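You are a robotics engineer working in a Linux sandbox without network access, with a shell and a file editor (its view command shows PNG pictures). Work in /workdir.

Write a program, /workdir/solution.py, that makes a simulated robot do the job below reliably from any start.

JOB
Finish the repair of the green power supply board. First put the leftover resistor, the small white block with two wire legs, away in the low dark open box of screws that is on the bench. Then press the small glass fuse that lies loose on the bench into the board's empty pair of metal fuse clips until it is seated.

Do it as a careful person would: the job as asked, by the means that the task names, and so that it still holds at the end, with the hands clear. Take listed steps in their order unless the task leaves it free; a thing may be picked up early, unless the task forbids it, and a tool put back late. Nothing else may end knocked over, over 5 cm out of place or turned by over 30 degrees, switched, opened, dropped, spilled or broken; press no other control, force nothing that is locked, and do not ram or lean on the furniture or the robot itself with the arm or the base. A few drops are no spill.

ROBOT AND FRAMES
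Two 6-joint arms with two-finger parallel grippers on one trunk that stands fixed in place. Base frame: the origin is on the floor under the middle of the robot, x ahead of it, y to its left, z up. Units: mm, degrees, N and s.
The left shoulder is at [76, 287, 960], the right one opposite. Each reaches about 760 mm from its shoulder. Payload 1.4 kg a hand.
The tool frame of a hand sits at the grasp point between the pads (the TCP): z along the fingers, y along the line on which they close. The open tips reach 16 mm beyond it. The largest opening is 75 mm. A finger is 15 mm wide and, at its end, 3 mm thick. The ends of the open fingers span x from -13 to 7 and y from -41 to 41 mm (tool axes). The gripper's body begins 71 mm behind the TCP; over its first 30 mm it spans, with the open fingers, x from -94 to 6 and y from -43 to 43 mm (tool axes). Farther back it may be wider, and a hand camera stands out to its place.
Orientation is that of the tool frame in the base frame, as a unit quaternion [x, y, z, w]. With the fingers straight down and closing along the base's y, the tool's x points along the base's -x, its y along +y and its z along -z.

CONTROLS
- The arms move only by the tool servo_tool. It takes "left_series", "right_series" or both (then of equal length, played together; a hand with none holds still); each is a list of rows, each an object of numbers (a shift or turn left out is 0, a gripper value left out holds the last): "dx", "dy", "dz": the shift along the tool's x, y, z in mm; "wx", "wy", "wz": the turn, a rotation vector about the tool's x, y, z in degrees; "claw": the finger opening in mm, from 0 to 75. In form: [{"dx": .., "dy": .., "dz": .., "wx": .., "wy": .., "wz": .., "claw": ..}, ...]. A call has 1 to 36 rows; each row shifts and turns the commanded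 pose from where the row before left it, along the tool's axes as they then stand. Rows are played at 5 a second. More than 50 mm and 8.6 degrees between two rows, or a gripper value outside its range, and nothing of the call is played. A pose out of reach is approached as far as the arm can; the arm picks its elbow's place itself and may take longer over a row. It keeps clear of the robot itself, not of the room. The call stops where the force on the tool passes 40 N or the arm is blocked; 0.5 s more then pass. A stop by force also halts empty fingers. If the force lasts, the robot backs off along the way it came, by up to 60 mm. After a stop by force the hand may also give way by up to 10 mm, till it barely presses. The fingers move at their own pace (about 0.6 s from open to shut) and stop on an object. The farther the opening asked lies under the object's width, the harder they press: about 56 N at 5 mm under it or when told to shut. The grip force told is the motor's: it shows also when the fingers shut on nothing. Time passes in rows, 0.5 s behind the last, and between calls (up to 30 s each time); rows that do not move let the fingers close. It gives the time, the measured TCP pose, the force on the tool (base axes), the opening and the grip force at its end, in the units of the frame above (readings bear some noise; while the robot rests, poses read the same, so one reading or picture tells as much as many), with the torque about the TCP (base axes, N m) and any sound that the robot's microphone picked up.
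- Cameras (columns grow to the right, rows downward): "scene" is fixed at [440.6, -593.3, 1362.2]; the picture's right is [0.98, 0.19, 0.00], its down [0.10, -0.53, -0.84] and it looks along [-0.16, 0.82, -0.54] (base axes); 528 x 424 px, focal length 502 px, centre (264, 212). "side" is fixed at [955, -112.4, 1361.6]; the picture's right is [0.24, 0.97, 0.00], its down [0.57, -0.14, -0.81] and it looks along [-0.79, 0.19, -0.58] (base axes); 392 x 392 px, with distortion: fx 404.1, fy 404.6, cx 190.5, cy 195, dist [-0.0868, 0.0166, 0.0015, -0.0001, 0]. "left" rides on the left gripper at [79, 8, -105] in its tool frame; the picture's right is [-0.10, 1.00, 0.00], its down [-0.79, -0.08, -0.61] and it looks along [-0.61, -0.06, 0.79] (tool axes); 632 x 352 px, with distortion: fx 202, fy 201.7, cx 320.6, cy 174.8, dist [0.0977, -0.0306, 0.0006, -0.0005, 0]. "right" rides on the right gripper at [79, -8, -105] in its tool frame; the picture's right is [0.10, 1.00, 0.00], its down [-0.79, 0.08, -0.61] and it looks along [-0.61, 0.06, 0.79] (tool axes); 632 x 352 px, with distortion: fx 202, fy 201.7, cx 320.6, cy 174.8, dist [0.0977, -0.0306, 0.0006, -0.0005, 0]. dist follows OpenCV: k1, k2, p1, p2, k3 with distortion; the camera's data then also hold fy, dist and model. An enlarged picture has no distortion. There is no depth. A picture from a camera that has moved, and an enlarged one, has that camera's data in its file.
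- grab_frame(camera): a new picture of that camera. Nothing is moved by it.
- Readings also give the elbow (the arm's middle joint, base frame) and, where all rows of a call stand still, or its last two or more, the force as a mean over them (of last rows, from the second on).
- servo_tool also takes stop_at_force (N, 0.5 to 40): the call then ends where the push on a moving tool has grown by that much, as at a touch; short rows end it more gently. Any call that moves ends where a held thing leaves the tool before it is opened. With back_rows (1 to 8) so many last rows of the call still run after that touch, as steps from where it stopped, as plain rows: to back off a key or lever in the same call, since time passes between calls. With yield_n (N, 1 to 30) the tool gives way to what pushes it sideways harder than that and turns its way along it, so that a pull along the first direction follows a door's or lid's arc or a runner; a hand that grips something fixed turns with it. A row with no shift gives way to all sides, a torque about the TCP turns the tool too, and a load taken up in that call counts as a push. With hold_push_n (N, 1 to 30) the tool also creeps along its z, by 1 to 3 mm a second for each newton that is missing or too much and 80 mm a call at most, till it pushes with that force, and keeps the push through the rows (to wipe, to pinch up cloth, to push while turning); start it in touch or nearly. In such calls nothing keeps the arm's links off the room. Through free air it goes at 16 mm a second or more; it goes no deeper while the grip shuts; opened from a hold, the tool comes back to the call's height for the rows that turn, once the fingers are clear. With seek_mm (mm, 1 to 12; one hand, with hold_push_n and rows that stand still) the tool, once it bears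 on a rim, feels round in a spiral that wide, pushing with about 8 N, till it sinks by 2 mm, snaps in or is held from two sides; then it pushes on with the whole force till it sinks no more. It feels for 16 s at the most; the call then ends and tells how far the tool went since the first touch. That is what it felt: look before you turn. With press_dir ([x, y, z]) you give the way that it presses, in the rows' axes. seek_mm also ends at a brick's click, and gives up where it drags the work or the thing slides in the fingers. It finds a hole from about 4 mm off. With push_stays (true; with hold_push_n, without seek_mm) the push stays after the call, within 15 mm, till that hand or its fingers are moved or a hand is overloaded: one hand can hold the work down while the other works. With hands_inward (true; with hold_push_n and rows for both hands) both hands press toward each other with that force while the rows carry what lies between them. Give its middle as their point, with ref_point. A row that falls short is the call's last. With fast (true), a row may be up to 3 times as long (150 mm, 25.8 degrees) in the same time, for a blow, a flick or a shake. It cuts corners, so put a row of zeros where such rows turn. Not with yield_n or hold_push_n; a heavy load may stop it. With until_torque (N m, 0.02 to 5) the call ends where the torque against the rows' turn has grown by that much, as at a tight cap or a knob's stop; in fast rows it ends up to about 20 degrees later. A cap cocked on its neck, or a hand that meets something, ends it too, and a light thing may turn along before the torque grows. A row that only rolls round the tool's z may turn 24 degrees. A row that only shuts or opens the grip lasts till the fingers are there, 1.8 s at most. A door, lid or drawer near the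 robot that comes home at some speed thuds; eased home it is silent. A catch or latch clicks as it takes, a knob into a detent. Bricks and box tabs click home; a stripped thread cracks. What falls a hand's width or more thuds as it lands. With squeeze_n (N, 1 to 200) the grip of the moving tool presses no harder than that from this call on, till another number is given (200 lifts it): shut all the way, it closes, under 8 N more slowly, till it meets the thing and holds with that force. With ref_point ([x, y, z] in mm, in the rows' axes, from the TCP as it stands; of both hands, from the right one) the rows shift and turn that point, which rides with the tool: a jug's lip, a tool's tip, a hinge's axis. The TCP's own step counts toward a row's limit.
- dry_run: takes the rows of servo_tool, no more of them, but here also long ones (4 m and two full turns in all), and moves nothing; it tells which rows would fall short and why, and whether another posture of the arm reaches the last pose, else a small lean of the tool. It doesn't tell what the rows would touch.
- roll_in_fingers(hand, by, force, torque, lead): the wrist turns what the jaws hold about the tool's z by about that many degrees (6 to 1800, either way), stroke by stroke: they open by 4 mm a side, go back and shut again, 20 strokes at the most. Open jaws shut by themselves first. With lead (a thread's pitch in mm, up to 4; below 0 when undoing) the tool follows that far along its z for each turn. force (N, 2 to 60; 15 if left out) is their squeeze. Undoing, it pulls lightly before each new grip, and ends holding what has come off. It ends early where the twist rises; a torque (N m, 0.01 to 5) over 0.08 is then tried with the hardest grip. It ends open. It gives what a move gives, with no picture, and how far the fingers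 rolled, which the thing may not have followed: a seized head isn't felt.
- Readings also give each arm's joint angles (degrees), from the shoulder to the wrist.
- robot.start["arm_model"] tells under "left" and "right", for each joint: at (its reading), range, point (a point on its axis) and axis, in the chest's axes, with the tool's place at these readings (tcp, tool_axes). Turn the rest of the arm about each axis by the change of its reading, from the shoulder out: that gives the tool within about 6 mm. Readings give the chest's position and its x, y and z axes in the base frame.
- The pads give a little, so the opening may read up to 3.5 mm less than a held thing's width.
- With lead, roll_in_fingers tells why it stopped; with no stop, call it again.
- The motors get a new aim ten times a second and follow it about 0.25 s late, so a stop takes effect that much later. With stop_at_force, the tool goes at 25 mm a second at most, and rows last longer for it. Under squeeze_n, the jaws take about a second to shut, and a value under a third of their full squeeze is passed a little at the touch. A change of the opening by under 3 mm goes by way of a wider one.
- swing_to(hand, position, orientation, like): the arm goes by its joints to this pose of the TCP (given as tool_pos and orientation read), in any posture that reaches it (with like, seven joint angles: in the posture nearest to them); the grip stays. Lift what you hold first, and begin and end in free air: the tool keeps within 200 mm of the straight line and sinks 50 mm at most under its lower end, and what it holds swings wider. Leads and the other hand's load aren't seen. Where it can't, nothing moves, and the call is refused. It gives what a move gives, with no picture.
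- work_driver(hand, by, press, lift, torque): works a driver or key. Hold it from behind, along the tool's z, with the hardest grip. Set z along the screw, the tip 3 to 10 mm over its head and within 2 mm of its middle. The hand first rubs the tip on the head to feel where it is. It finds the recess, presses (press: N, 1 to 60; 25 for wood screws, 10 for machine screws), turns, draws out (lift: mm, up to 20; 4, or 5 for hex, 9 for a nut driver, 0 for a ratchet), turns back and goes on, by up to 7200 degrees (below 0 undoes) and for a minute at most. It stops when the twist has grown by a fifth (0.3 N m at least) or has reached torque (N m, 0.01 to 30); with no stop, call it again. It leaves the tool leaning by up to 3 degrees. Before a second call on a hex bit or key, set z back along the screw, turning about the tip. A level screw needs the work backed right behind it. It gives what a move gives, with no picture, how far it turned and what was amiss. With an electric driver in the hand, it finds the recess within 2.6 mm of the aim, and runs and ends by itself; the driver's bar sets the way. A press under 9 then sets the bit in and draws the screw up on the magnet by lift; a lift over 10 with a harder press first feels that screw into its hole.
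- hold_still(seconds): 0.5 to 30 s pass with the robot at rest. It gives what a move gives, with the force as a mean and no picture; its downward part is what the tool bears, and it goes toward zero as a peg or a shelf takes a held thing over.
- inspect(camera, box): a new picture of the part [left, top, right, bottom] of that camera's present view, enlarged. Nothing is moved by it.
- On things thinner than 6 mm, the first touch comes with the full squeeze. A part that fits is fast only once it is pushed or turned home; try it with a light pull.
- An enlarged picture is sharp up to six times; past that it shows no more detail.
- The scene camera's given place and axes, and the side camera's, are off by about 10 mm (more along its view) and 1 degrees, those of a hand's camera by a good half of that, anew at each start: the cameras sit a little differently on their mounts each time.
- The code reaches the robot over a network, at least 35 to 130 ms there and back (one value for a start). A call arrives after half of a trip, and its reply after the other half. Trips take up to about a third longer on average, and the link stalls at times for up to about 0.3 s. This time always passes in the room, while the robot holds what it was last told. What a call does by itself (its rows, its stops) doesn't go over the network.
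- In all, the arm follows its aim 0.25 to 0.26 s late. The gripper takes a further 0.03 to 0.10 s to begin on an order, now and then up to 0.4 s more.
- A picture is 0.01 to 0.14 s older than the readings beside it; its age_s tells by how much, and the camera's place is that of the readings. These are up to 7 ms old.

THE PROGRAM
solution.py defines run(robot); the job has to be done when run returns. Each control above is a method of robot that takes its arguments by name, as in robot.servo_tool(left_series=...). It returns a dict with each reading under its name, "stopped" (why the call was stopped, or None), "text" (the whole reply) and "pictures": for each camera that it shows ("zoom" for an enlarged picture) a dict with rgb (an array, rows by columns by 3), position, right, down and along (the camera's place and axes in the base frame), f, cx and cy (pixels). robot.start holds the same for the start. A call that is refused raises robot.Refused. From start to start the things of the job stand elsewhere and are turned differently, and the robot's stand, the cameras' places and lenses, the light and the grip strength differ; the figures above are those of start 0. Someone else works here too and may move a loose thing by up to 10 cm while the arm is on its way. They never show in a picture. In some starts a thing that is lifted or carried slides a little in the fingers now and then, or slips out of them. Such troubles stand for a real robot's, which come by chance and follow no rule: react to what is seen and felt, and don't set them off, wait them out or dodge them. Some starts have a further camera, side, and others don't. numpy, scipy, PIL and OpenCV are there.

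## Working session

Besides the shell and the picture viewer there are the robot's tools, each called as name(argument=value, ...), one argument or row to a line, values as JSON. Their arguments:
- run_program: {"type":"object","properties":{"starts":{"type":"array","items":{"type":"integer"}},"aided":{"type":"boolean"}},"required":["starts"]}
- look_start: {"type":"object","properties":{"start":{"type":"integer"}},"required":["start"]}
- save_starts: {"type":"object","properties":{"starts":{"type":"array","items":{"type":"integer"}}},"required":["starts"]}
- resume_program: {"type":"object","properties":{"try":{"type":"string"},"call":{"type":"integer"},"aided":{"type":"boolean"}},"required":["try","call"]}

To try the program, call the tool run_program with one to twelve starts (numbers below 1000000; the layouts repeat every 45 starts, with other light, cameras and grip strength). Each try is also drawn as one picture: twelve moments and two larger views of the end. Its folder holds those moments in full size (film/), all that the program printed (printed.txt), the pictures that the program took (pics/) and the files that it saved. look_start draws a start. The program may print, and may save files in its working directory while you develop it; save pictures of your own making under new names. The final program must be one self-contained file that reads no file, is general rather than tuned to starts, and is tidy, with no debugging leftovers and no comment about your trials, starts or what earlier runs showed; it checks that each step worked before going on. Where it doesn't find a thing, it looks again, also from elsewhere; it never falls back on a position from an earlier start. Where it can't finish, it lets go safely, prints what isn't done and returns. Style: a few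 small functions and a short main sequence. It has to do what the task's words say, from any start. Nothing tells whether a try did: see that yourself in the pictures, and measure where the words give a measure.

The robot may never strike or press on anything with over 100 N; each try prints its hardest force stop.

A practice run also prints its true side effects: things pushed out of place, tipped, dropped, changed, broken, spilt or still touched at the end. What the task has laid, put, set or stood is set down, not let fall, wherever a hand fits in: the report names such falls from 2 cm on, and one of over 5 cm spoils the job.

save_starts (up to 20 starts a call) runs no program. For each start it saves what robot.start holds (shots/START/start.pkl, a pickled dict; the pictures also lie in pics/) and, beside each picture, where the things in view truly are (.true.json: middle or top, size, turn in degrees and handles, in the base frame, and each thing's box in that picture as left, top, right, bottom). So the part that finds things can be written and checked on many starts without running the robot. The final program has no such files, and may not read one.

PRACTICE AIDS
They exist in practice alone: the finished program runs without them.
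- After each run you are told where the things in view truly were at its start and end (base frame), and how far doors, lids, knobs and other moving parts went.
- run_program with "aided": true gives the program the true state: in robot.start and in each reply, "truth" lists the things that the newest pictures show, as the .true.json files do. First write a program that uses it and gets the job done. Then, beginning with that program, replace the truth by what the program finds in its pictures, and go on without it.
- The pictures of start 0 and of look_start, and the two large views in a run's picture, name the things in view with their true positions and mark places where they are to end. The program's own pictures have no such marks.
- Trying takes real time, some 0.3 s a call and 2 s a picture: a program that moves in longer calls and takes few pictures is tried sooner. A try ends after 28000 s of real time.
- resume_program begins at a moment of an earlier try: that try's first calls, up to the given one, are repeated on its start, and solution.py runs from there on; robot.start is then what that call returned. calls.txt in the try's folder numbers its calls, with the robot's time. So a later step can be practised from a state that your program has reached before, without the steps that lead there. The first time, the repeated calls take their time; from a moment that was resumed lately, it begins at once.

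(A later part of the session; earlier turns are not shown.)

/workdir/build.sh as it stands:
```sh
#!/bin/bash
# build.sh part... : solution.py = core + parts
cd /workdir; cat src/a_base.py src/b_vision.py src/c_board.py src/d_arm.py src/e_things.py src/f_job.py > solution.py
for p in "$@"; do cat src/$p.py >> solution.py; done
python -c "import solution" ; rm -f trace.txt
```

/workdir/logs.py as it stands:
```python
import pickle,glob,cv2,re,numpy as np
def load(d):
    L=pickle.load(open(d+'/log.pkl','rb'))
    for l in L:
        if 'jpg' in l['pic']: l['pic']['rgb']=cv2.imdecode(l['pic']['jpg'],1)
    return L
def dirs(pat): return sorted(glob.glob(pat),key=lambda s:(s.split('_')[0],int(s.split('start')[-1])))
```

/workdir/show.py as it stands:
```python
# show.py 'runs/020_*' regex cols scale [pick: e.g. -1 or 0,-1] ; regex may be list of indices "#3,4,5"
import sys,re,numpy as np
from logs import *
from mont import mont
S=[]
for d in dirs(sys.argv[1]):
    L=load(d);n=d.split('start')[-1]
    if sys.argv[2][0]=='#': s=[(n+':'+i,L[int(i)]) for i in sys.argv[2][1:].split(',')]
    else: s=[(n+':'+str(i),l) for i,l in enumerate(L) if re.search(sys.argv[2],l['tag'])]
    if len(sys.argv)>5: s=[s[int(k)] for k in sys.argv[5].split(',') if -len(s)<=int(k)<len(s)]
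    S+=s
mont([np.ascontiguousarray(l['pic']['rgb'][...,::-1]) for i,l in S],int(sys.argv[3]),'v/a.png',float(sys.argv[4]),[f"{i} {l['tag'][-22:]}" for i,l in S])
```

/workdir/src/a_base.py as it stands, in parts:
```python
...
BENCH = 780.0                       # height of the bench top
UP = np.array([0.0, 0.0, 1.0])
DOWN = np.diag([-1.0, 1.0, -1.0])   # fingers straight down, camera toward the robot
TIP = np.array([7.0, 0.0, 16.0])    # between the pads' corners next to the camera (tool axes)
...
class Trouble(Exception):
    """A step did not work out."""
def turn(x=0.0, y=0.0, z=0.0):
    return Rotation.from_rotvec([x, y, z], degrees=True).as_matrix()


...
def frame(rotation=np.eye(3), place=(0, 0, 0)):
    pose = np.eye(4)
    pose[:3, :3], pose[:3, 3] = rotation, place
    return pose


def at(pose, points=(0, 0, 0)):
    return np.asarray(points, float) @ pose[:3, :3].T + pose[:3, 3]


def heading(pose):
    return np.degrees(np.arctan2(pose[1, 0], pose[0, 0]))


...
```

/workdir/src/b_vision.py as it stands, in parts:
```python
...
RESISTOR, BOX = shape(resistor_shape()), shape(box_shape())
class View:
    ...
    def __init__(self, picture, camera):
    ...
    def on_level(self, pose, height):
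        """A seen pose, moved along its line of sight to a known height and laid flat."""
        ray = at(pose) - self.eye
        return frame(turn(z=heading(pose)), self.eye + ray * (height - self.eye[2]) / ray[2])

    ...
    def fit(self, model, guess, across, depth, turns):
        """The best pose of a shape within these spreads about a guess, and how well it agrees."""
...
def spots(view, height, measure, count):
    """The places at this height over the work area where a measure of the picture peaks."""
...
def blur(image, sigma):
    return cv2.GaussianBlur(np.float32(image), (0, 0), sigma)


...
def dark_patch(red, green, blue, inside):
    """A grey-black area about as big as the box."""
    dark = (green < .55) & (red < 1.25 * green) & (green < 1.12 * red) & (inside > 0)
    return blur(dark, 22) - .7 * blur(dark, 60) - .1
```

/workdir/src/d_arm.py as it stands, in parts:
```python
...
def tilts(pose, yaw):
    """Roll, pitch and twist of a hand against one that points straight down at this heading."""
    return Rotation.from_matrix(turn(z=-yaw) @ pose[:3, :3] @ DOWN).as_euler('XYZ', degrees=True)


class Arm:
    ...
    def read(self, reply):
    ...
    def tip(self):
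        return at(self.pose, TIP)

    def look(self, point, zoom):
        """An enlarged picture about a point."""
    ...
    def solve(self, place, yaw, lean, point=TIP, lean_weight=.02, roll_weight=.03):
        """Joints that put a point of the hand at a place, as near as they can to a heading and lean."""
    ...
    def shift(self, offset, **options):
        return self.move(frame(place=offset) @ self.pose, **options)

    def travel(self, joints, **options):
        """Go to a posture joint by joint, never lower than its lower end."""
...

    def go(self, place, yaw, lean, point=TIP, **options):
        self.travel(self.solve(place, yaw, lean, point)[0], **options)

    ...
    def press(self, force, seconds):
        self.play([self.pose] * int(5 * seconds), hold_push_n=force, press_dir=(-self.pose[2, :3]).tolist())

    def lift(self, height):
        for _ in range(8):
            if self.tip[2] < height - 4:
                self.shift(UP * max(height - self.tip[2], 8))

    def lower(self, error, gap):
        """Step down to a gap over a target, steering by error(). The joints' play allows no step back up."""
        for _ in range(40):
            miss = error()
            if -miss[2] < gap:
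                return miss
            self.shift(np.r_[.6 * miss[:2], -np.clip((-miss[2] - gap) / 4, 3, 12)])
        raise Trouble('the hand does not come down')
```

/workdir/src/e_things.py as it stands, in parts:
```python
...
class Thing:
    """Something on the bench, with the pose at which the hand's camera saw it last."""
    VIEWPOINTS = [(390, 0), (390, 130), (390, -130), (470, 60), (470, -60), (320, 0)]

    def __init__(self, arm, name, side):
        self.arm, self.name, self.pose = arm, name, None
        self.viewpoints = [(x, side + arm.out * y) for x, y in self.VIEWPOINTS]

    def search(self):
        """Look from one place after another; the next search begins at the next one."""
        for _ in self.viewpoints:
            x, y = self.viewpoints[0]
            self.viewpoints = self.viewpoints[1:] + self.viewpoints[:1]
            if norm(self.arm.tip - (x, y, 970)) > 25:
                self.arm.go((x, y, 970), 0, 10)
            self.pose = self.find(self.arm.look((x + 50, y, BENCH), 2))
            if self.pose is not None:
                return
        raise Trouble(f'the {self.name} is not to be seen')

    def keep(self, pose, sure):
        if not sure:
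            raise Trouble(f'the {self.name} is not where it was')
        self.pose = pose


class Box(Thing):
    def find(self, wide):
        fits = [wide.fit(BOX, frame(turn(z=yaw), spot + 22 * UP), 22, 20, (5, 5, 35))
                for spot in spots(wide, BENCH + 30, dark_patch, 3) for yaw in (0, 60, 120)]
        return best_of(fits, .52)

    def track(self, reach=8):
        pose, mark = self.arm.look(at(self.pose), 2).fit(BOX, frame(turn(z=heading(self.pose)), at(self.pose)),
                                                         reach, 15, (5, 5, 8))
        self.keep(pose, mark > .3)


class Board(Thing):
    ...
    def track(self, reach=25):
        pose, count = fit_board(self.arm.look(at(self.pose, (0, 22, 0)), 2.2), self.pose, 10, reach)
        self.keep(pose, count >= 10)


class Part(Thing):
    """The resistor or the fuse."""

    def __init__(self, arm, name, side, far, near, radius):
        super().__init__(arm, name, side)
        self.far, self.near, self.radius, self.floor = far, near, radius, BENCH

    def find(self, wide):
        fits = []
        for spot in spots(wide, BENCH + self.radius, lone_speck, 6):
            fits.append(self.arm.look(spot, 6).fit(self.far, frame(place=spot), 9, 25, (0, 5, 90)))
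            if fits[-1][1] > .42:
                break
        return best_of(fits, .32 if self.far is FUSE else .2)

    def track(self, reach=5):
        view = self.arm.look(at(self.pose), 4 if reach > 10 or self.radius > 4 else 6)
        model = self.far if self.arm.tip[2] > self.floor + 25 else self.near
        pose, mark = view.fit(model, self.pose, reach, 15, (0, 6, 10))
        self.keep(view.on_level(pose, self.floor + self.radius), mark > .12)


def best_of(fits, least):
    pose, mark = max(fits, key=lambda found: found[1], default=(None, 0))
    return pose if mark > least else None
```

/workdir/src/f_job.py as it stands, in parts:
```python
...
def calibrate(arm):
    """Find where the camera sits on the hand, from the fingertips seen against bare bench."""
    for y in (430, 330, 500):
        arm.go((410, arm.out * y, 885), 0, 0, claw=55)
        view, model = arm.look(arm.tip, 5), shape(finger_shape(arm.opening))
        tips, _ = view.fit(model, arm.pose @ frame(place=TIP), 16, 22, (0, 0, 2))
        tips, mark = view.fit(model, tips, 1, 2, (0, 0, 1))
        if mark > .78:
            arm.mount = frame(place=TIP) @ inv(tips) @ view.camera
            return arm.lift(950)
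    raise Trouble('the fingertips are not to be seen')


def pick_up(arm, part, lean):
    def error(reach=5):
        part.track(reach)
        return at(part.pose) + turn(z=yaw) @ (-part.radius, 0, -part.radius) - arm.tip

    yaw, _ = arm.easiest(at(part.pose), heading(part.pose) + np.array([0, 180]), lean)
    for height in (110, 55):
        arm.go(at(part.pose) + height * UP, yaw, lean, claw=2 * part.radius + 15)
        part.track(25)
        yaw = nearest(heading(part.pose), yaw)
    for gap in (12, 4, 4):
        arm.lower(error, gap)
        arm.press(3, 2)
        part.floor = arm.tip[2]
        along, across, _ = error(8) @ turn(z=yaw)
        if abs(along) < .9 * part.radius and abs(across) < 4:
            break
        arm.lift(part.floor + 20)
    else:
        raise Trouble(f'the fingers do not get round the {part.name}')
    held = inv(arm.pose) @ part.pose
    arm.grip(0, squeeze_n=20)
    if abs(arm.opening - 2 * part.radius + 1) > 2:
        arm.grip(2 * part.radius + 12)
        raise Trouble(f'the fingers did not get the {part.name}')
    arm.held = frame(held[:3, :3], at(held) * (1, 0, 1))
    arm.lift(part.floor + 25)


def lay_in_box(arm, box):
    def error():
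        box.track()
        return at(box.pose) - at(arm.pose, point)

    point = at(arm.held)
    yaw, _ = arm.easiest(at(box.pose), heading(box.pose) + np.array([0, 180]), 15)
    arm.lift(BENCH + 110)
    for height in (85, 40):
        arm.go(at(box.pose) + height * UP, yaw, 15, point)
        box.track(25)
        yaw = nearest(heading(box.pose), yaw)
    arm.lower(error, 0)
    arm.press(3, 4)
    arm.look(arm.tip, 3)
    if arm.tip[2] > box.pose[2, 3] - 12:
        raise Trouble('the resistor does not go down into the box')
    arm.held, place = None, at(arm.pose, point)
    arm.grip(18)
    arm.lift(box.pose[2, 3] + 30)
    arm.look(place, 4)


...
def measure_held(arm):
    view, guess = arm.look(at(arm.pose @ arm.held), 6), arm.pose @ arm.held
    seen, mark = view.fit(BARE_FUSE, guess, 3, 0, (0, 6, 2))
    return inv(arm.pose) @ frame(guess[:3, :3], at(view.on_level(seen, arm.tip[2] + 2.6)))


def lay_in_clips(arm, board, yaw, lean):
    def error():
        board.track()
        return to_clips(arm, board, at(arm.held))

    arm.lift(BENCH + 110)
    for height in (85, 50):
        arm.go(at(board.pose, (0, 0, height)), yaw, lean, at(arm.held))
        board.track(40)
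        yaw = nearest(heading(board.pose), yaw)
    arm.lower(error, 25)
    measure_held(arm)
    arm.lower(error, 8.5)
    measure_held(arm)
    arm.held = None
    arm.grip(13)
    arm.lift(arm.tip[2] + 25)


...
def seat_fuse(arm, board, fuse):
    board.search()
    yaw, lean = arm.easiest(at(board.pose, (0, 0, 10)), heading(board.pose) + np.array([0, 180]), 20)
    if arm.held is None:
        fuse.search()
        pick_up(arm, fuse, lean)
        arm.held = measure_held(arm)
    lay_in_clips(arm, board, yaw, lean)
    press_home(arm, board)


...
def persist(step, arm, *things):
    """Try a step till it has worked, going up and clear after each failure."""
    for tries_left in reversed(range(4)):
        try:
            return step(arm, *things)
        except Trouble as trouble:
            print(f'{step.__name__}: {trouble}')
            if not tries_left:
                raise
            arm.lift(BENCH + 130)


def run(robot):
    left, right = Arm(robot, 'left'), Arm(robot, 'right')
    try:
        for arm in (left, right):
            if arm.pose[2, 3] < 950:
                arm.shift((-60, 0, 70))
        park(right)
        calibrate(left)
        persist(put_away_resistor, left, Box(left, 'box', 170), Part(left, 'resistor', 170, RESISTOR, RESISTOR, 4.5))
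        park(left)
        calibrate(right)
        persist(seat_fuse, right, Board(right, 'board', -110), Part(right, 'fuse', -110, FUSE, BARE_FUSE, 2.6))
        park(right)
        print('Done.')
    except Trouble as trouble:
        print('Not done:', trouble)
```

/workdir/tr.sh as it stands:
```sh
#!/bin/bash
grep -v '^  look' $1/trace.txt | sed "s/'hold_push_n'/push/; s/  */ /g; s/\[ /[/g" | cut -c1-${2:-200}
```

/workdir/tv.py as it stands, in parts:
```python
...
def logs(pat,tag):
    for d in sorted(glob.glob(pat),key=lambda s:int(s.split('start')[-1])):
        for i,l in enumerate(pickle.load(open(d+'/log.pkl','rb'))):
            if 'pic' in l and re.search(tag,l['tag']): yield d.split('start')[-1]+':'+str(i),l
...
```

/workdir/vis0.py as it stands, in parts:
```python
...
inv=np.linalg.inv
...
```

View /workdir/v/a.png

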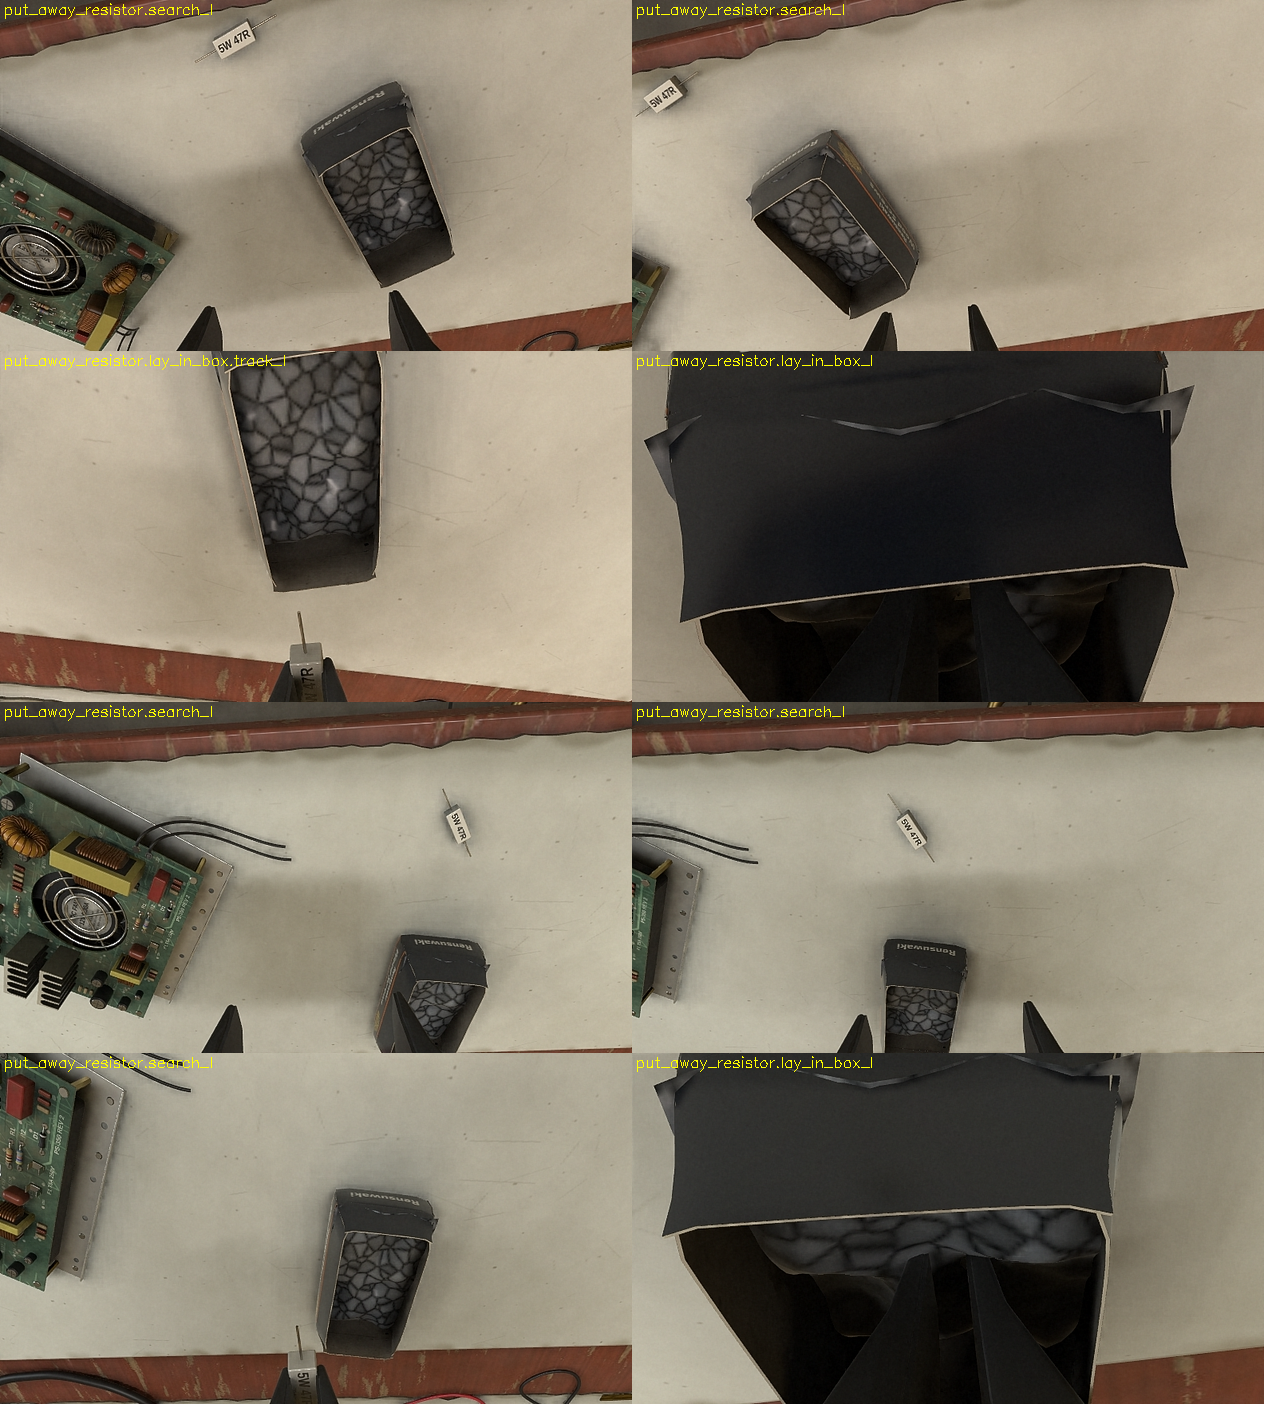

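```bash
cd /workdir; python - <<'E'
def sub(f,*pairs):
    s=open(f).read()
    for a,b in zip(pairs[::2],pairs[1::2]):
        assert s.count(a)==1,(f,a,s.count(a)); s=s.replace(a,b)
    open(f,'w').write(s)
open('ed.py','w').write('''def sub(f,*pairs):
    f='/workdir/src/'+f;s=open(f).read()
    for a,b in zip(pairs[::2],pairs[1::2]):
        assert s.count(a)==1,(f,a,s.count(a)); s=s.replace(a,b)
    open(f,'w').write(s)
''')
from ed import sub
sub('b_vision.py','''"""A grey-black area about as big as the box."""''','''"""A grey-black area about as big as the box, with no green near it."""''',
"return blur(dark, 22) - .7 * blur(dark, 60) - .1","return blur(dark, 22) - .7 * blur(dark, 60) - 3 * blur(green > 1.2 * red + .01, 30) - .1")
sub('d_arm.py','''        for _ in range(40):
            miss = error()
            if -miss[2] < gap:
                return miss
            self.shift(np.r_[.6 * miss[:2], -np.clip((-miss[2] - gap) / 4, 3, 12)])
        raise Trouble('the hand does not come down')
''','''        aim = self.tip[2]
        while self.tip[2] < aim + 25:
            miss = error()
            if -miss[2] < gap:
                return
            step = np.clip((-miss[2] - gap) / 4, 3, 12)
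            self.shift(np.r_[.6 * miss[:2], -step])
            aim -= step
        raise Trouble('something is in the way of the hand')
''','''    def lower(''','''    def rise(self):
        """Straight up out of whatever is round the fingers, then over everything, leaning if need be."""
        self.lift(BENCH + 75)
        if self.tip[2] < BENCH + 105:
            yaw = heading(self.pose @ frame(DOWN))
            self.go(np.r_[self.tip[:2], BENCH + 120], yaw, -tilts(self.pose, yaw)[1])

    def lower(''')
sub('e_things.py','''[(390, 0), (390, 130), (390, -130), (470, 60), (470, -60), (320, 0)]''','''[(0, 0), (50, 70), (50, -70), (-30, 140), (-30, -140), (-70, 0)]''',
'''name, side):
        self.arm, self.name, self.pose = arm, name, None
        self.viewpoints = [(x, side + arm.out * y) for x, y in self.VIEWPOINTS]''','''name, area):
        self.arm, self.name, self.pose = arm, name, None
        self.viewpoints = list(np.add(area, self.VIEWPOINTS))''',
'''        fits = [wide.fit(BOX, frame(turn(z=yaw), spot + 22 * UP), 22, 20, (5, 5, 35))
                for spot in spots(wide, BENCH + 30, dark_patch, 3) for yaw in (0, 60, 120)]
        return best_of(fits, .52)
''','''        fits = []
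        for spot in spots(wide, BENCH + 30, dark_patch, 2):
            view = self.arm.look(spot, 2.5)
            fits += [view.fit(BOX, frame(turn(z=yaw), spot + 22 * UP), 25, 20, (5, 5, 25)) for yaw in range(0, 180, 30)]
        return best_of(fits, .56)
''',"self.arm.look(at(self.pose), 2).fit","self.arm.look(at(self.pose), 1.5).fit","mark > .3)","mark > .4)",
"name, side, far, near, radius):\n        super().__init__(arm, name, side)","name, area, far, near, radius):\n        super().__init__(arm, name, area)",
'''        view = self.arm.look(at(self.pose), 4 if reach > 10 or self.radius > 4 else 6)
        model = self.far if self.arm.tip[2] > self.floor + 25 else self.near
        pose, mark = view.fit(model, self.pose, reach, 15, (0, 6, 10))
        self.keep(view.on_level(pose, self.floor + self.radius), mark > .12)
''','''        """Close to the fingers and in their shadow, a weak match leaves the pose as it is."""
        close = self.arm.tip[2] < self.floor + 25
        view = self.arm.look(at(self.pose), 4 if reach > 10 or self.radius > 4 else 6)
        pose, mark = view.fit(self.near if close else self.far, self.pose, reach, 15, (0, 6, 3 if close else 10))
        if mark > .3 or not close:
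            self.keep(view.on_level(pose, self.floor + self.radius), mark > .2)
''')
sub('f_job.py',"return arm.lift(950)","return",
"""    held = inv(arm.pose) @ part.pose
""","""    held = inv(arm.pose) @ part.pose
    axis = held[:3, 0] * np.sign(held[0, 0])
""",
"frame(held[:3, :3], at(held) * (1, 0, 1))","frame(turn(y=-np.degrees(np.arctan2(axis[2], axis[0]))) @ DOWN, at(held) * (1, 0, 1))",
"abs(along) < .9 * part.radius and abs(across) < 4","abs(along) < 2 * part.radius - 3 and abs(across) < 5",
"""    arm.lift(BENCH + 110)
    for height in (85, 40)""","""    arm.rise()
    for height in (85, 40)""",
"""    arm.lift(BENCH + 110)
    for height in (85, 50)""","""    arm.rise()
    for height in (85, 50)""",
"    arm.look(arm.tip, 3)\n","","arm.press(3, 4)","arm.press(3, 4.4)",
"    arm.look(place, 4)\n","    box.track(15)\n","arm.held, place = None, at(arm.pose, point)","arm.held = None",
"""    return inv(arm.pose) @ frame(guess[:3, :3], at(view.on_level(seen, arm.tip[2] + 2.6)))""",
"""    return frame(arm.held[:3, :3], at(inv(arm.pose) @ view.on_level(seen, guess[2, 3])) * (1, 0, 1))""",
"at(board.pose, (0, 0, 10))","at(board.pose, (0, 0, 50))",
"    arm.lift(950)\n","    arm.rise()\n","arm.lift(BENCH + 130)","arm.rise()",
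"Box(left, 'box', 170), Part(left, 'resistor', 170,","Box(left, 'box', (440, 220)), Part(left, 'resistor', (390, 150),",
"Board(right, 'board', -110), Part(right, 'fuse', -110,","Board(right, 'board', (410, -80)), Part(right, 'fuse', (410, -170),",
)
sub('e_things.py',"""            if norm(self.arm.tip - (x, y, 970)) > 25:
                self.arm.go((x, y, 970), 0, 10)
""","""            self.arm.go((x, y, 970), 0, 10)
""")
sub('d_arm.py','''    def go(self, place, yaw, lean, point=TIP, **options):
        self.travel(self.solve(place, yaw, lean, point)[0], **options)''','''    def go(self, place, yaw, lean, point=TIP, **options):
        self.travel(self.solve(np.array(place, float), yaw, lean, point)[0], **options)''')
E
./build.sh hooks
```

```text
(no output)
```

run_program(
  starts=[1,2,4,5,6,7,8,9],
  aided=true,
)

```text
start 1: the program ran to its end; ended at 154 s after 242 calls; force stops 0; side effects: fuse is still touched; psu is still touched; picture: runs/021_start1/film.png
truly, at the start (base frame, mm): power resistor middle [424.0, 61.0, 784.0], turned 142.0 degrees; box of wood screws middle [579.0, 188.0, 806.0], turned -82.0 degrees; power supply board middle [587.0, -22.0, 813.0], turned 55.0 degrees; glass fuse middle [490.0, -180.0, 783.0], turned -90.0 degrees; fan rotor middle [582.0, -18.0, 797.0], turned to -0.0 degrees (shut 0.0, open 360.0)
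truly, at the end (base frame, mm): power resistor middle [584.0, 213.0, 787.0], turned -168.0 degrees; box of wood screws middle [581.0, 188.0, 806.0], turned -83.0 degrees; power supply board middle [585.0, -23.0, 813.0], turned 54.0 degrees; glass fuse middle [630.0, -37.0, 827.0], turned -125.0 degrees; fan rotor middle [580.0, -20.0, 797.0], turned to 0.6 degrees (shut 0.0, open 360.0); board wire middle [684.0, 18.0, 789.0]; board wire middle [680.0, 26.0, 790.0]; air gun hose middle [777.0, -106.0, 811.0]; iron cord middle [802.0, -211.0, 788.0]; air heat knob middle [866.0, 36.0, 848.0], turned to 0.0 degrees (shut 0.0, open 270.0); air flow knob middle [884.0, -11.0, 848.0], turned to 135.0 degrees (shut 0.0, open 270.0); air switch middle [886.0, 11.0, 809.0], turned to -12.0 degrees (shut -12.0, open 12.0); iron heat knob middle [901.0, -58.0, 848.0], turned to 0.0 degrees (shut 0.0, open 270.0); iron switch middle [900.0, -26.0, 809.0], turned to -12.0 degrees (shut -12.0, open 12.0); test probe middle [941.0, 133.0, 787.0], turned 11.0 degrees; right bench drawer middle [581.0, -375.0, 666.0], slid to 0.0 (shut 0.0, open 300.0)
truly, parts that move: fan rotor turns from 0 (shut) to 360 (open) degrees: -0 at the start, -0 to 0.6 on the way, 0.6 at the end; left bench drawer slides from 0 (shut) to 300 (open) mm: 0 at the start, 0 to 0 on the way, 0 at the end; air heat knob turns from 0 (shut) to 270 (open) degrees: 0 at the start, 0 to 0 on the way, 0 at the end; air flow knob turns from 0 (shut) to 270 (open) degrees: 135 at the start, 135 to 135 on the way, 135 at the end; iron heat knob turns from 0 (shut) to 270 (open) degrees: 0 at the start, 0 to 0 on the way, 0 at the end; air switch turns from -12 (shut) to 12 (open) degrees: -12 at the start, -12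 to -12 on the way, -12 at the end; right bench drawer slides from 0 (shut) to 300 (open) mm: 0 at the start, 0 to 0 on the way, 0 at the end; iron switch turns from -12 (shut) to 12 (open) degrees: -12 at the start, -12 to -12 on the way, -12 at the end
seat_fuse: the board is not where it was
seat_fuse: the board is not where it was
seat_fuse: the board is not where it was
seat_fuse: the board is not where it was
Not done: the board is not where it was

start 2: the program ran to its end; ended at 248 s after 398 calls; force stops 0; side effects: none; picture: runs/021_start2/film.png
truly, at the start (base frame, mm): power resistor middle [306.0, 55.0, 784.0], turned 178.0 degrees; box of wood screws middle [408.0, 285.0, 806.0], turned 94.0 degrees; power supply board middle [485.0, 24.0, 813.0], turned 32.0 degrees; glass fuse middle [390.0, -130.0, 783.0], turned -90.0 degrees; fan rotor middle [482.0, 29.0, 797.0], turned to -0.0 degrees (shut 0.0, open 360.0); board wire middle [590.0, 34.0, 790.0]; board wire middle [593.0, 25.0, 790.0]
truly, at the end (base frame, mm): power resistor middle [404.0, 284.0, 787.0], turned 95.0 degrees; box of wood screws middle [408.0, 285.0, 806.0], turned 94.0 degrees; power supply board middle [485.0, 24.0, 813.0], turned 32.0 degrees; glass fuse middle [528.0, -1.0, 819.0], turned -148.0 degrees; fan rotor middle [482.0, 29.0, 797.0], turned to -0.0 degrees (shut 0.0, open 360.0); board wire middle [593.0, 25.0, 790.0]; board wire middle [590.0, 34.0, 790.0]; air gun hose middle [677.0, -56.0, 811.0]; iron cord middle [702.0, -161.0, 788.0]; right bench drawer middle [481.0, -325.0, 666.0], slid to 0.0 (shut 0.0, open 300.0); charging plug middle [669.0, -348.0, 784.0], turned -165.0 degrees; left bench drawer middle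 [481.0, 385.0, 666.0], slid to 0.0 (shut 0.0, open 300.0); mobile phone middle [690.0, -425.0, 784.0], turned -165.0 degrees; iron heat knob middle [801.0, -8.0, 848.0], turned to 0.0 degrees (shut 0.0, open 270.0)
truly, parts that move: fan rotor turns from 0 (shut) to 360 (open) degrees: -0 at the start, -0 to -0 on the way, -0 at the end; right bench drawer slides from 0 (shut) to 300 (open) mm: 0 at the start, 0 to 0 on the way, 0 at the end; left bench drawer slides from 0 (shut) to 300 (open) mm: 0 at the start, 0 to 0 on the way, 0 at the end; air heat knob turns from 0 (shut) to 270 (open) degrees: 0 at the start, 0 to 0 on the way, 0 at the end; air flow knob turns from 0 (shut) to 270 (open) degrees: 135 at the start, 135 to 135 on the way, 135 at the end; iron heat knob turns from 0 (shut) to 270 (open) degrees: 0 at the start, 0 to 0 on the way, 0 at the end; air switch turns from -12 (shut) to 12 (open) degrees: -12 at the start, -12 to -12 on the way, -12 at the end; iron switch turns from -12 (shut) to 12 (open) degrees: -12 at the start, -12 to -12 on the way, -12 at the end
seat_fuse: the fuse did not snap in
seat_fuse: the fuse is not to be seen
seat_fuse: the fuse is not to be seen
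seat_fuse: the fuse is not to be seen
Not done: the fuse is not to be seen

start 4: the program ran to its end; ended at 181 s after 251 calls; force stops 0; side effects: none; picture: runs/021_start4/film.png
truly, at the start (base frame, mm): power resistor middle [327.0, 90.0, 784.0], turned -28.0 degrees; box of wood screws middle [446.0, 220.0, 806.0], turned 145.0 degrees; power supply board middle [469.0, -74.0, 813.0], turned -23.0 degrees; glass fuse middle [390.0, -230.0, 783.0], turned -90.0 degrees; fan rotor middle [471.0, -68.0, 797.0], turned to -0.0 degrees (shut 0.0, open 360.0); board wire middle [530.0, -162.0, 792.0]; board wire middle [537.0, -156.0, 792.0]; left bench drawer middle [481.0, 285.0, 666.0], slid to 0.0 (shut 0.0, open 300.0); air gun hose middle [677.0, -156.0, 811.0]
truly, at the end (base frame, mm): power resistor middle [447.0, 218.0, 787.0], turned -34.0 degrees; box of wood screws middle [446.0, 220.0, 806.0], turned 145.0 degrees; power supply board middle [469.0, -74.0, 813.0], turned -23.0 degrees; glass fuse middle [465.0, -119.0, 819.0], turned 157.0 degrees; right bench drawer middle [481.0, -425.0, 666.0], slid to 0.0 (shut 0.0, open 300.0); board wire middle [530.0, -162.0, 792.0]; board wire middle [537.0, -156.0, 792.0]; left bench drawer middle [481.0, 285.0, 666.0], slid to 0.0 (shut 0.0, open 300.0); fan rotor middle [471.0, -68.0, 797.0], turned to 0.0 degrees (shut 0.0, open 360.0)
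truly, parts that move: fan rotor turns from 0 (shut) to 360 (open) degrees: -0 at the start, -0 to -0 on the way, 0 at the end; left bench drawer slides from 0 (shut) to 300 (open) mm: 0 at the start, 0 to 0 on the way, 0 at the end; right bench drawer slides from 0 (shut) to 300 (open) mm: 0 at the start, 0 to 0 on the way, 0 at the end; range dial turns from 0 (shut) to 324 (open) degrees: 252 at the start, 252 to 252 on the way, 252 at the end; air heat knob turns from 0 (shut) to 270 (open) degrees: 0 at the start, 0 to 0 on the way, 0 at the end; air flow knob turns from 0 (shut) to 270 (open) degrees: 135 at the start, 135 to 135 on the way, 135 at the end; air switch turns from -12 (shut) to 12 (open) degrees: -12 at the start, -12 to -12 on the way, -12 at the end; alcohol spray bottle trigger turns from 0 (shut) to 20 (open) degrees: -0 at the start, -0 to -0 on the way, -0 at the end
put_away_resistor: the resistor does not go down into the box
put_away_resistor: the resistor does not go down into the box
Done.

start 5: the program ran to its end; ended at 218 s after 276 calls; force stops 0; side effects: none; picture: runs/021_start5/film.png
truly, at the start (base frame, mm): power resistor middle [366.0, 280.0, 784.0], turned 81.0 degrees; box of wood screws middle [506.0, 357.0, 806.0], turned -170.0 degrees; power supply board middle [454.0, 4.0, 813.0], turned -18.0 degrees; fan rotor middle [456.0, 10.0, 797.0], turned to -0.0 degrees (shut 0.0, open 360.0); board wire middle [522.0, -79.0, 792.0]; board wire middle [529.0, -72.0, 792.0]; left bench drawer middle [531.0, 385.0, 666.0], slid to 0.0 (shut 0.0, open 300.0)
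truly, at the end (base frame, mm): power resistor middle [488.0, 355.0, 787.0], turned 9.0 degrees; box of wood screws middle [506.0, 357.0, 806.0], turned -170.0 degrees; power supply board middle [454.0, 4.0, 813.0], turned -18.0 degrees; right bench drawer middle [531.0, -325.0, 666.0], slid to 0.0 (shut 0.0, open 300.0)
truly, parts that move: fan rotor turns from 0 (shut) to 360 (open) degrees: -0 at the start, -0 to 0.1 on the way, 0.1 at the end; left bench drawer slides from 0 (shut) to 300 (open) mm: 0 at the start, 0 to 0 on the way, 0 at the end; right bench drawer slides from 0 (shut) to 300 (open) mm: 0 at the start, 0 to 0 on the way, 0 at the end; air heat knob turns from 0 (shut) to 270 (open) degrees: 0 at the start, 0 to 0 on the way, 0 at the end; range dial turns from 0 (shut) to 324 (open) degrees: 252 at the start, 252 to 252 on the way, 252 at the end; air switch turns from -12 (shut) to 12 (open) degrees: -12 at the start, -12 to -12 on the way, -12 at the end; air flow knob turns from 0 (shut) to 270 (open) degrees: 135 at the start, 135 to 135 on the way, 135 at the end; iron heat knob turns from 0 (shut) to 270 (open) degrees: 0 at the start, 0 to 0 on the way, 0 at the end
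put_away_resistor: the resistor does not go down into the box
put_away_resistor: the resistor does not go down into the box
put_away_resistor: the resistor does not go down into the box
Done.

start 6: the program ran to its end; ended at 75 s after 115 calls; force stops 0; side effects: resistor is still touched; picture: runs/021_start6/film.png
truly, at the start (base frame, mm): power resistor middle [314.0, 213.0, 784.0], turned -25.0 degrees; box of wood screws middle [474.0, 270.0, 806.0], turned 81.0 degrees; power supply board middle [478.0, 40.0, 813.0], turned 163.0 degrees; board wire middle [401.0, 114.0, 792.0]; board wire middle [408.0, 121.0, 792.0]; fan rotor middle [477.0, 34.0, 797.0], turned to -0.0 degrees (shut 0.0, open 360.0); left bench drawer middle [481.0, 335.0, 666.0], slid to 0.0 (shut 0.0, open 300.0)
truly, at the end (base frame, mm): power resistor middle [472.0, 237.0, 836.0], turned 82.0 degrees; box of wood screws middle [474.0, 270.0, 806.0], turned 81.0 degrees; power supply board middle [478.0, 40.0, 813.0], turned 163.0 degrees; board wire middle [408.0, 121.0, 792.0]; board wire middle [401.0, 114.0, 792.0]; left bench drawer middle [481.0, 335.0, 666.0], slid to 0.0 (shut 0.0, open 300.0); fan rotor middle [477.0, 34.0, 797.0], turned to -0.0 degrees (shut 0.0, open 360.0); red test lead middle [699.0, 344.0, 783.0]; black test lead middle [686.0, 442.0, 782.0]; test probe middle [786.0, 374.0, 786.0], turned -11.0 degrees; glass fuse middle [390.0, -180.0, 783.0], turned -90.0 degrees; air heat knob middle [766.0, 36.0, 848.0], turned to 0.0 degrees (shut 0.0, open 270.0); test probe middle [841.0, 133.0, 787.0], turned 11.0 degrees; air flow knob middle [784.0, -11.0, 848.0], turned to 135.0 degrees (shut 0.0, open 270.0);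 air gun hose middle [677.0, -106.0, 811.0]; right bench drawer middle [481.0, -375.0, 666.0], slid to 0.0 (shut 0.0, open 300.0)
truly, parts that move: fan rotor turns from 0 (shut) to 360 (open) degrees: -0 at the start, -0 to -0 on the way, -0 at the end; left bench drawer slides from 0 (shut) to 300 (open) mm: 0 at the start, 0 to 0 on the way, 0 at the end; right bench drawer slides from 0 (shut) to 300 (open) mm: 0 at the start, 0 to 0 on the way, 0 at the end; range dial turns from 0 (shut) to 324 (open) degrees: 252 at the start, 252 to 252 on the way, 252 at the end; air heat knob turns from 0 (shut) to 270 (open) degrees: 0 at the start, 0 to 0 on the way, 0 at the end; air flow knob turns from 0 (shut) to 270 (open) degrees: 135 at the start, 135 to 135 on the way, 135 at the end; iron switch turns from -12 (shut) to 12 (open) degrees: -12 at the start, -12 to -12 on the way, -12 at the end; iron heat knob turns from 0 (shut) to 270 (open) degrees: 0 at the start, 0 to 0 on the way, 0 at the end
put_away_resistor: the resistor is not where it was
put_away_resistor: the resistor is not where it was
put_away_resistor: the resistor is not where it was
put_away_resistor: the resistor does not go down into the box
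Not done: the resistor does not go down into the box

start 7: the program ran to its end; ended at 181 s after 262 calls; force stops 0; side effects: resistor is still touched; picture: runs/021_start7/film.png
truly, at the start (base frame, mm): power resistor middle [325.0, 159.0, 784.0], turned -170.0 degrees; box of wood screws middle [365.0, 267.0, 806.0], turned 169.0 degrees; power supply board middle [475.0, -9.0, 813.0], turned 112.0 degrees; fan rotor middle [469.0, -11.0, 797.0], turned to -0.0 degrees (shut 0.0, open 360.0); board wire middle [485.0, 97.0, 792.0]; board wire middle [494.0, 96.0, 792.0]; left bench drawer middle [481.0, 335.0, 666.0], slid to 0.0 (shut 0.0, open 300.0)
truly, at the end (base frame, mm): power resistor middle [330.0, 274.0, 830.0], turned 169.0 degrees; box of wood screws middle [358.0, 268.0, 806.0], turned 170.0 degrees; power supply board middle [475.0, -9.0, 813.0], turned 112.0 degrees; board wire middle [485.0, 97.0, 792.0]; left bench drawer middle [481.0, 335.0, 666.0], slid to 0.0 (shut 0.0, open 300.0); board wire middle [494.0, 96.0, 792.0]; fan rotor middle [469.0, -11.0, 797.0], turned to -0.0 degrees (shut 0.0, open 360.0); red test lead middle [699.0, 344.0, 783.0]; black test lead middle [686.0, 442.0, 782.0]; right bench drawer middle [481.0, -375.0, 666.0], slid to 0.0 (shut 0.0, open 300.0)
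truly, parts that move: fan rotor turns from 0 (shut) to 360 (open) degrees: -0 at the start, -0 to -0 on the way, -0 at the end; left bench drawer slides from 0 (shut) to 300 (open) mm: 0 at the start, 0 to 0 on the way, 0 at the end; right bench drawer slides from 0 (shut) to 300 (open) mm: 0 at the start, 0 to 0 on the way, 0 at the end; range dial turns from 0 (shut) to 324 (open) degrees: 252 at the start, 252 to 252 on the way, 252 at the end; air heat knob turns from 0 (shut) to 270 (open) degrees: 0 at the start, 0 to 0 on the way, 0 at the end; air flow knob turns from 0 (shut) to 270 (open) degrees: 135 at the start, 135 to 135 on the way, 135 at the end; air switch turns from -12 (shut) to 12 (open) degrees: -12 at the start, -12 to -12 on the way, -12 at the end; iron switch turns from -12 (shut) to 12 (open) degrees: -12 at the start, -12 to -12 on the way, -12 at the end
put_away_resistor: the resistor does not go down into the box
put_away_resistor: the resistor does not go down into the box
put_away_resistor: the resistor does not go down into the box
put_away_resistor: the resistor does not go down into the box
Not done: the resistor does not go down into the box

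start 8: the program ran to its end; ended at 142 s after 192 calls; force stops 0; side effects: none; picture: runs/021_start8/film.png
truly, at the start (base frame, mm): power resistor middle [439.0, 238.0, 784.0], turned 77.0 degrees; box of wood screws middle [549.0, 280.0, 806.0], turned 64.0 degrees; power supply board middle [549.0, -18.0, 813.0], turned -89.0 degrees; board wire middle [493.0, -110.0, 792.0]; board wire middle [502.0, -114.0, 792.0]; fan rotor middle [555.0, -18.0, 797.0], turned to -0.0 degrees (shut 0.0, open 360.0)
truly, at the end (base frame, mm): power resistor middle [553.0, 282.0, 787.0], turned 64.0 degrees; box of wood screws middle [549.0, 280.0, 806.0], turned 64.0 degrees; power supply board middle [549.0, -18.0, 813.0], turned -89.0 degrees; board wire middle [493.0, -110.0, 792.0]; board wire middle [502.0, -114.0, 792.0]
truly, parts that move: fan rotor turns from 0 (shut) to 360 (open) degrees: -0 at the start, -0 to 0.1 on the way, 0.1 at the end; left bench drawer slides from 0 (shut) to 300 (open) mm: 0 at the start, 0 to 0 on the way, 0 at the end; air flow knob turns from 0 (shut) to 270 (open) degrees: 135 at the start, 135 to 135 on the way, 135 at the end; right bench drawer slides from 0 (shut) to 300 (open) mm: 0 at the start, 0 to 0 on the way, 0 at the end; iron heat knob turns from 0 (shut) to 270 (open) degrees: 0 at the start, 0 to 0 on the way, 0 at the end
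Done.

start 9: the program ran to its end; ended at 198 s after 282 calls; force stops 0; side effects: none; picture: runs/021_start9/film.png
truly, at the start (base frame, mm): power resistor middle [517.0, 134.0, 784.0], turned -108.0 degrees; box of wood screws middle [557.0, 250.0, 806.0], turned 56.0 degrees; power supply board middle [459.0, -2.0, 813.0], turned -94.0 degrees; board wire middle [396.0, -88.0, 789.0]; board wire middle [403.0, -93.0, 791.0]; fan rotor middle [465.0, -2.0, 797.0], turned to -0.0 degrees (shut 0.0, open 360.0)
truly, at the end (base frame, mm): power resistor middle [558.0, 254.0, 787.0], turned 56.0 degrees; box of wood screws middle [557.0, 250.0, 806.0], turned 56.0 degrees; power supply board middle [459.0, -2.0, 813.0], turned -94.0 degrees; board wire middle [403.0, -93.0, 791.0]; board wire middle [396.0, -88.0, 789.0]
truly, parts that move: fan rotor turns from 0 (shut) to 360 (open) degrees: -0 at the start, -0 to -0 on the way, 0 at the end; left bench drawer slides from 0 (shut) to 300 (open) mm: 0 at the start, 0 to 0 on the way, 0 at the end; air heat knob turns from 0 (shut) to 270 (open) degrees: 0 at the start, 0 to 0 on the way, 0 at the end; right bench drawer slides from 0 (shut) to 300 (open) mm: 0 at the start, 0 to 0 on the way, 0 at the end
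put_away_resistor: the resistor does not go down into the box
put_away_resistor: the resistor does not go down into the box
Done.
```

```bash
cd /workdir
for s in 4 6 7 9; do echo == $s; ./tr.sh runs/021_start$s 170 | grep -E "BOX|lay_in_box.press|!!" | awk '/BOX/{ if ($3+0>0.45) print $1,$3,$4,$5,$6,$7,$8; next} {print}' | cut -c1-110 | head -24; done; python show.py 'runs/021_start[679]' 'lay_in_box.*track' 4 .62 0,1,5,9
```

```text
== 4
#2 0.55 [451.4 217.3 842.8] yaw -30.0
#2 0.46 [470.3 216.8 817.2] yaw 119.9
#2 0.70 [455.3 218. 834.6] yaw 144.8
#2 0.70 [455. 218. 835.1] yaw 144.6
#21 0.70 [453.7 219.2 836.8] yaw 144.7
#22 0.62 [439.2 227.8 836.2] yaw 144.7
#23 0.63 [439.5 228. 835.5] yaw 146.2
#24 0.59 [434.8 230.2 839.7] yaw 144.8
#25 0.58 [433.9 230.9 839.7] yaw 145.0
#26 0.57 [431.7 231.1 835.8] yaw 145.2
#27 0.56 [430.4 232.3 834.7] yaw 146.2
#28 0.56 [424.7 237.2 835.1] yaw 147.1
#29 0.57 [423.9 237.3 831.6] yaw 146.0
#30 0.56 [428.4 233.2 835.7] yaw 145.9
#31 0.56 [423. 236.9 832.9] yaw 144.9
#32 0.54 [421.4 237.5 834.3] yaw 144.1
#33 0.55 [421.1 237.7 835.2] yaw 145.3
t50.4 l put_away_resistor.lay_in_box.press d [0. 0. 0.] got [-0.5 -0.4 -0.1] tip [421.3 238.1 832.3] F [4.8 -0
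!! put_away_resistor: the resistor does not go down into the box
#35 0.51 [456.1 223.5 829.9] yaw 144.8
#35 0.51 [456.3 223.5 829.7] yaw 144.8
#38 0.46 [463.5 216.9 814.8] yaw 144.4
#38 0.46 [464.5 217.3 812.1] yaw 143.8
#41 0.50 [463.1 212.9 811.2] yaw -30.0
== 6
#2 0.49 [489.6 246.1 798.4] yaw -8.7
#2 0.75 [486.3 269.5 836.5] yaw 82.2
#2 0.75 [485.7 269.5 837.7] yaw 81.0
#2 0.57 [492.2 269.1 828.5] yaw 90.1
#2 0.49 [490.2 245.8 798.8] yaw 171.3
!! put_away_resistor: the resistor is not where it was
#14 0.76 [485.5 275.9 838.8] yaw 81.4
#14 0.76 [485.1 276. 840.1] yaw 81.1
#14 0.53 [491.3 279.3 839.5] yaw 90.0
#15 0.47 [492.6 106.1 832.2] yaw 9.5
#15 0.48 [492.8 103.8 829.4] yaw 10.9
#15 0.48 [477.5 108. 826. ] yaw
!! put_away_resistor: the resistor is not where it was
#25 0.70 [486.3 264.8 836. ] yaw
#25 0.68 [486.1 264.4 836.4] yaw 82.7
#25 0.50 [492. 265.9 832.9] yaw 91.0
#26 0.46 [545.8 -8.4 843. ] yaw
!! put_away_resistor: the resistor is not where it was
#36 0.48 [481.9 264. 814.7] yaw -15.8
#36 0.46 [481.1 276.5 826.7] yaw 52.2
#36 0.68 [490.8 278.7 828.9] yaw 81.6
#36 0.70 [488.3 279.2 833.4] yaw 83.7
#36 0.49 [482. 281.5 839.6] yaw 90.0
#36 0.48 [480.3 264.7 817.1] yaw 163.7
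== 7
#9 0.54 [471.1 -20.9 864. ] yaw
#9 0.53 [470.6 -20.1 865.3] yaw 20.0
#9 0.46 [481.3 -25.2 855.6] yaw 53.9
#11 0.47 [379.3 263.7 810.8] yaw -10.4
#11 0.47 [378.8 264.4 813.7] yaw 169.6
#14 0.46 [401.7 246.6 811.9] yaw 77.4
#14 0.46 [401.8 246.5 811.8] yaw 77.3
#17 0.66 [374.8 262.2 831.3] yaw -11.9
#17 0.67 [375.3 262.5 829.6] yaw 167.8
#39 0.67 [374.5 264. 830.8] yaw 168.5
#40 0.63 [356. 267.7 835.7] yaw 167.4
#41 0.63 [355.6 267.8 836. ] yaw
#42 0.59 [354.1 268.3 833.3] yaw 168.7
#43 0.59 [348.9 269.6 836.3] yaw 169.0
#44 0.56 [346.4 269.6 834.7] yaw 167.9
#45 0.55 [347.5 268.8 835.7] yaw 167.1
#46 0.55 [345.4 269.5 835.4] yaw 167.7
#47 0.55 [346.3 269.6 835.3] yaw 168.7
#48 0.54 [345.4 269.1 834.4] yaw 168.0
#49 0.54 [345.3 269.9 835.6] yaw 170.5
#50 0.54 [343. 269.8 832.6] yaw 166.7
#51 0.53 [343.5 269.2 834.5] yaw 166.8
t64.1 l put_away_resistor.lay_in_box.press d [0. 0. 0.] got [-0.1 -0.2 -0.3] tip [341.8 270.3 830.1] F [2.3 -0
!! put_away_resistor: the resistor does not go down into the box
== 9
#2 0.50 [539.7 223.5 798.7] yaw -30.0
#2 0.54 [521.1 248.4 846.3] yaw 54.9
#2 0.61 [560.5 249.3 822.9] yaw 56.8
#2 0.52 [521.9 246.1 843.5] yaw 92.2
#2 0.52 [522.7 246.2 842.7] yaw 92.2
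#2 0.53 [538.8 223.8 799.8] yaw 147.3
#24 0.70 [554.2 250.8 829.9] yaw 55.3
#25 0.62 [539.9 231.7 832.2] yaw 54.5
#26 0.62 [540.8 231.3 834.7] yaw 53.8
#27 0.60 [542.6 229.1 829.8] yaw 54.4
#28 0.60 [538.7 223.6 830.8] yaw 53.3
#29 0.61 [541.4 226.1 830.7] yaw 54.5
#30 0.60 [541.3 225.8 830.5] yaw 54.4
#31 0.61 [541.5 225.8 830. ] yaw
#32 0.58 [537.5 220.8 830.1] yaw 52.4
#33 0.58 [536.6 220.4 829.9] yaw 54.6
#34 0.59 [536.2 219.4 829.8] yaw 54.7
#35 0.60 [539. 222.2 831.4] yaw 53.7
#36 0.58 [539.1 221.9 830.9] yaw 53.3
#37 0.59 [539.8 222.9 830.7] yaw 52.8
#38 0.58 [538.9 221.9 830.7] yaw 53.5
#39 0.59 [539. 222.5 829.5] yaw 53.2
#40 0.59 [539.8 223.6 829. ] yaw
#41 0.59 [537.9 222. 829. ] yaw
```

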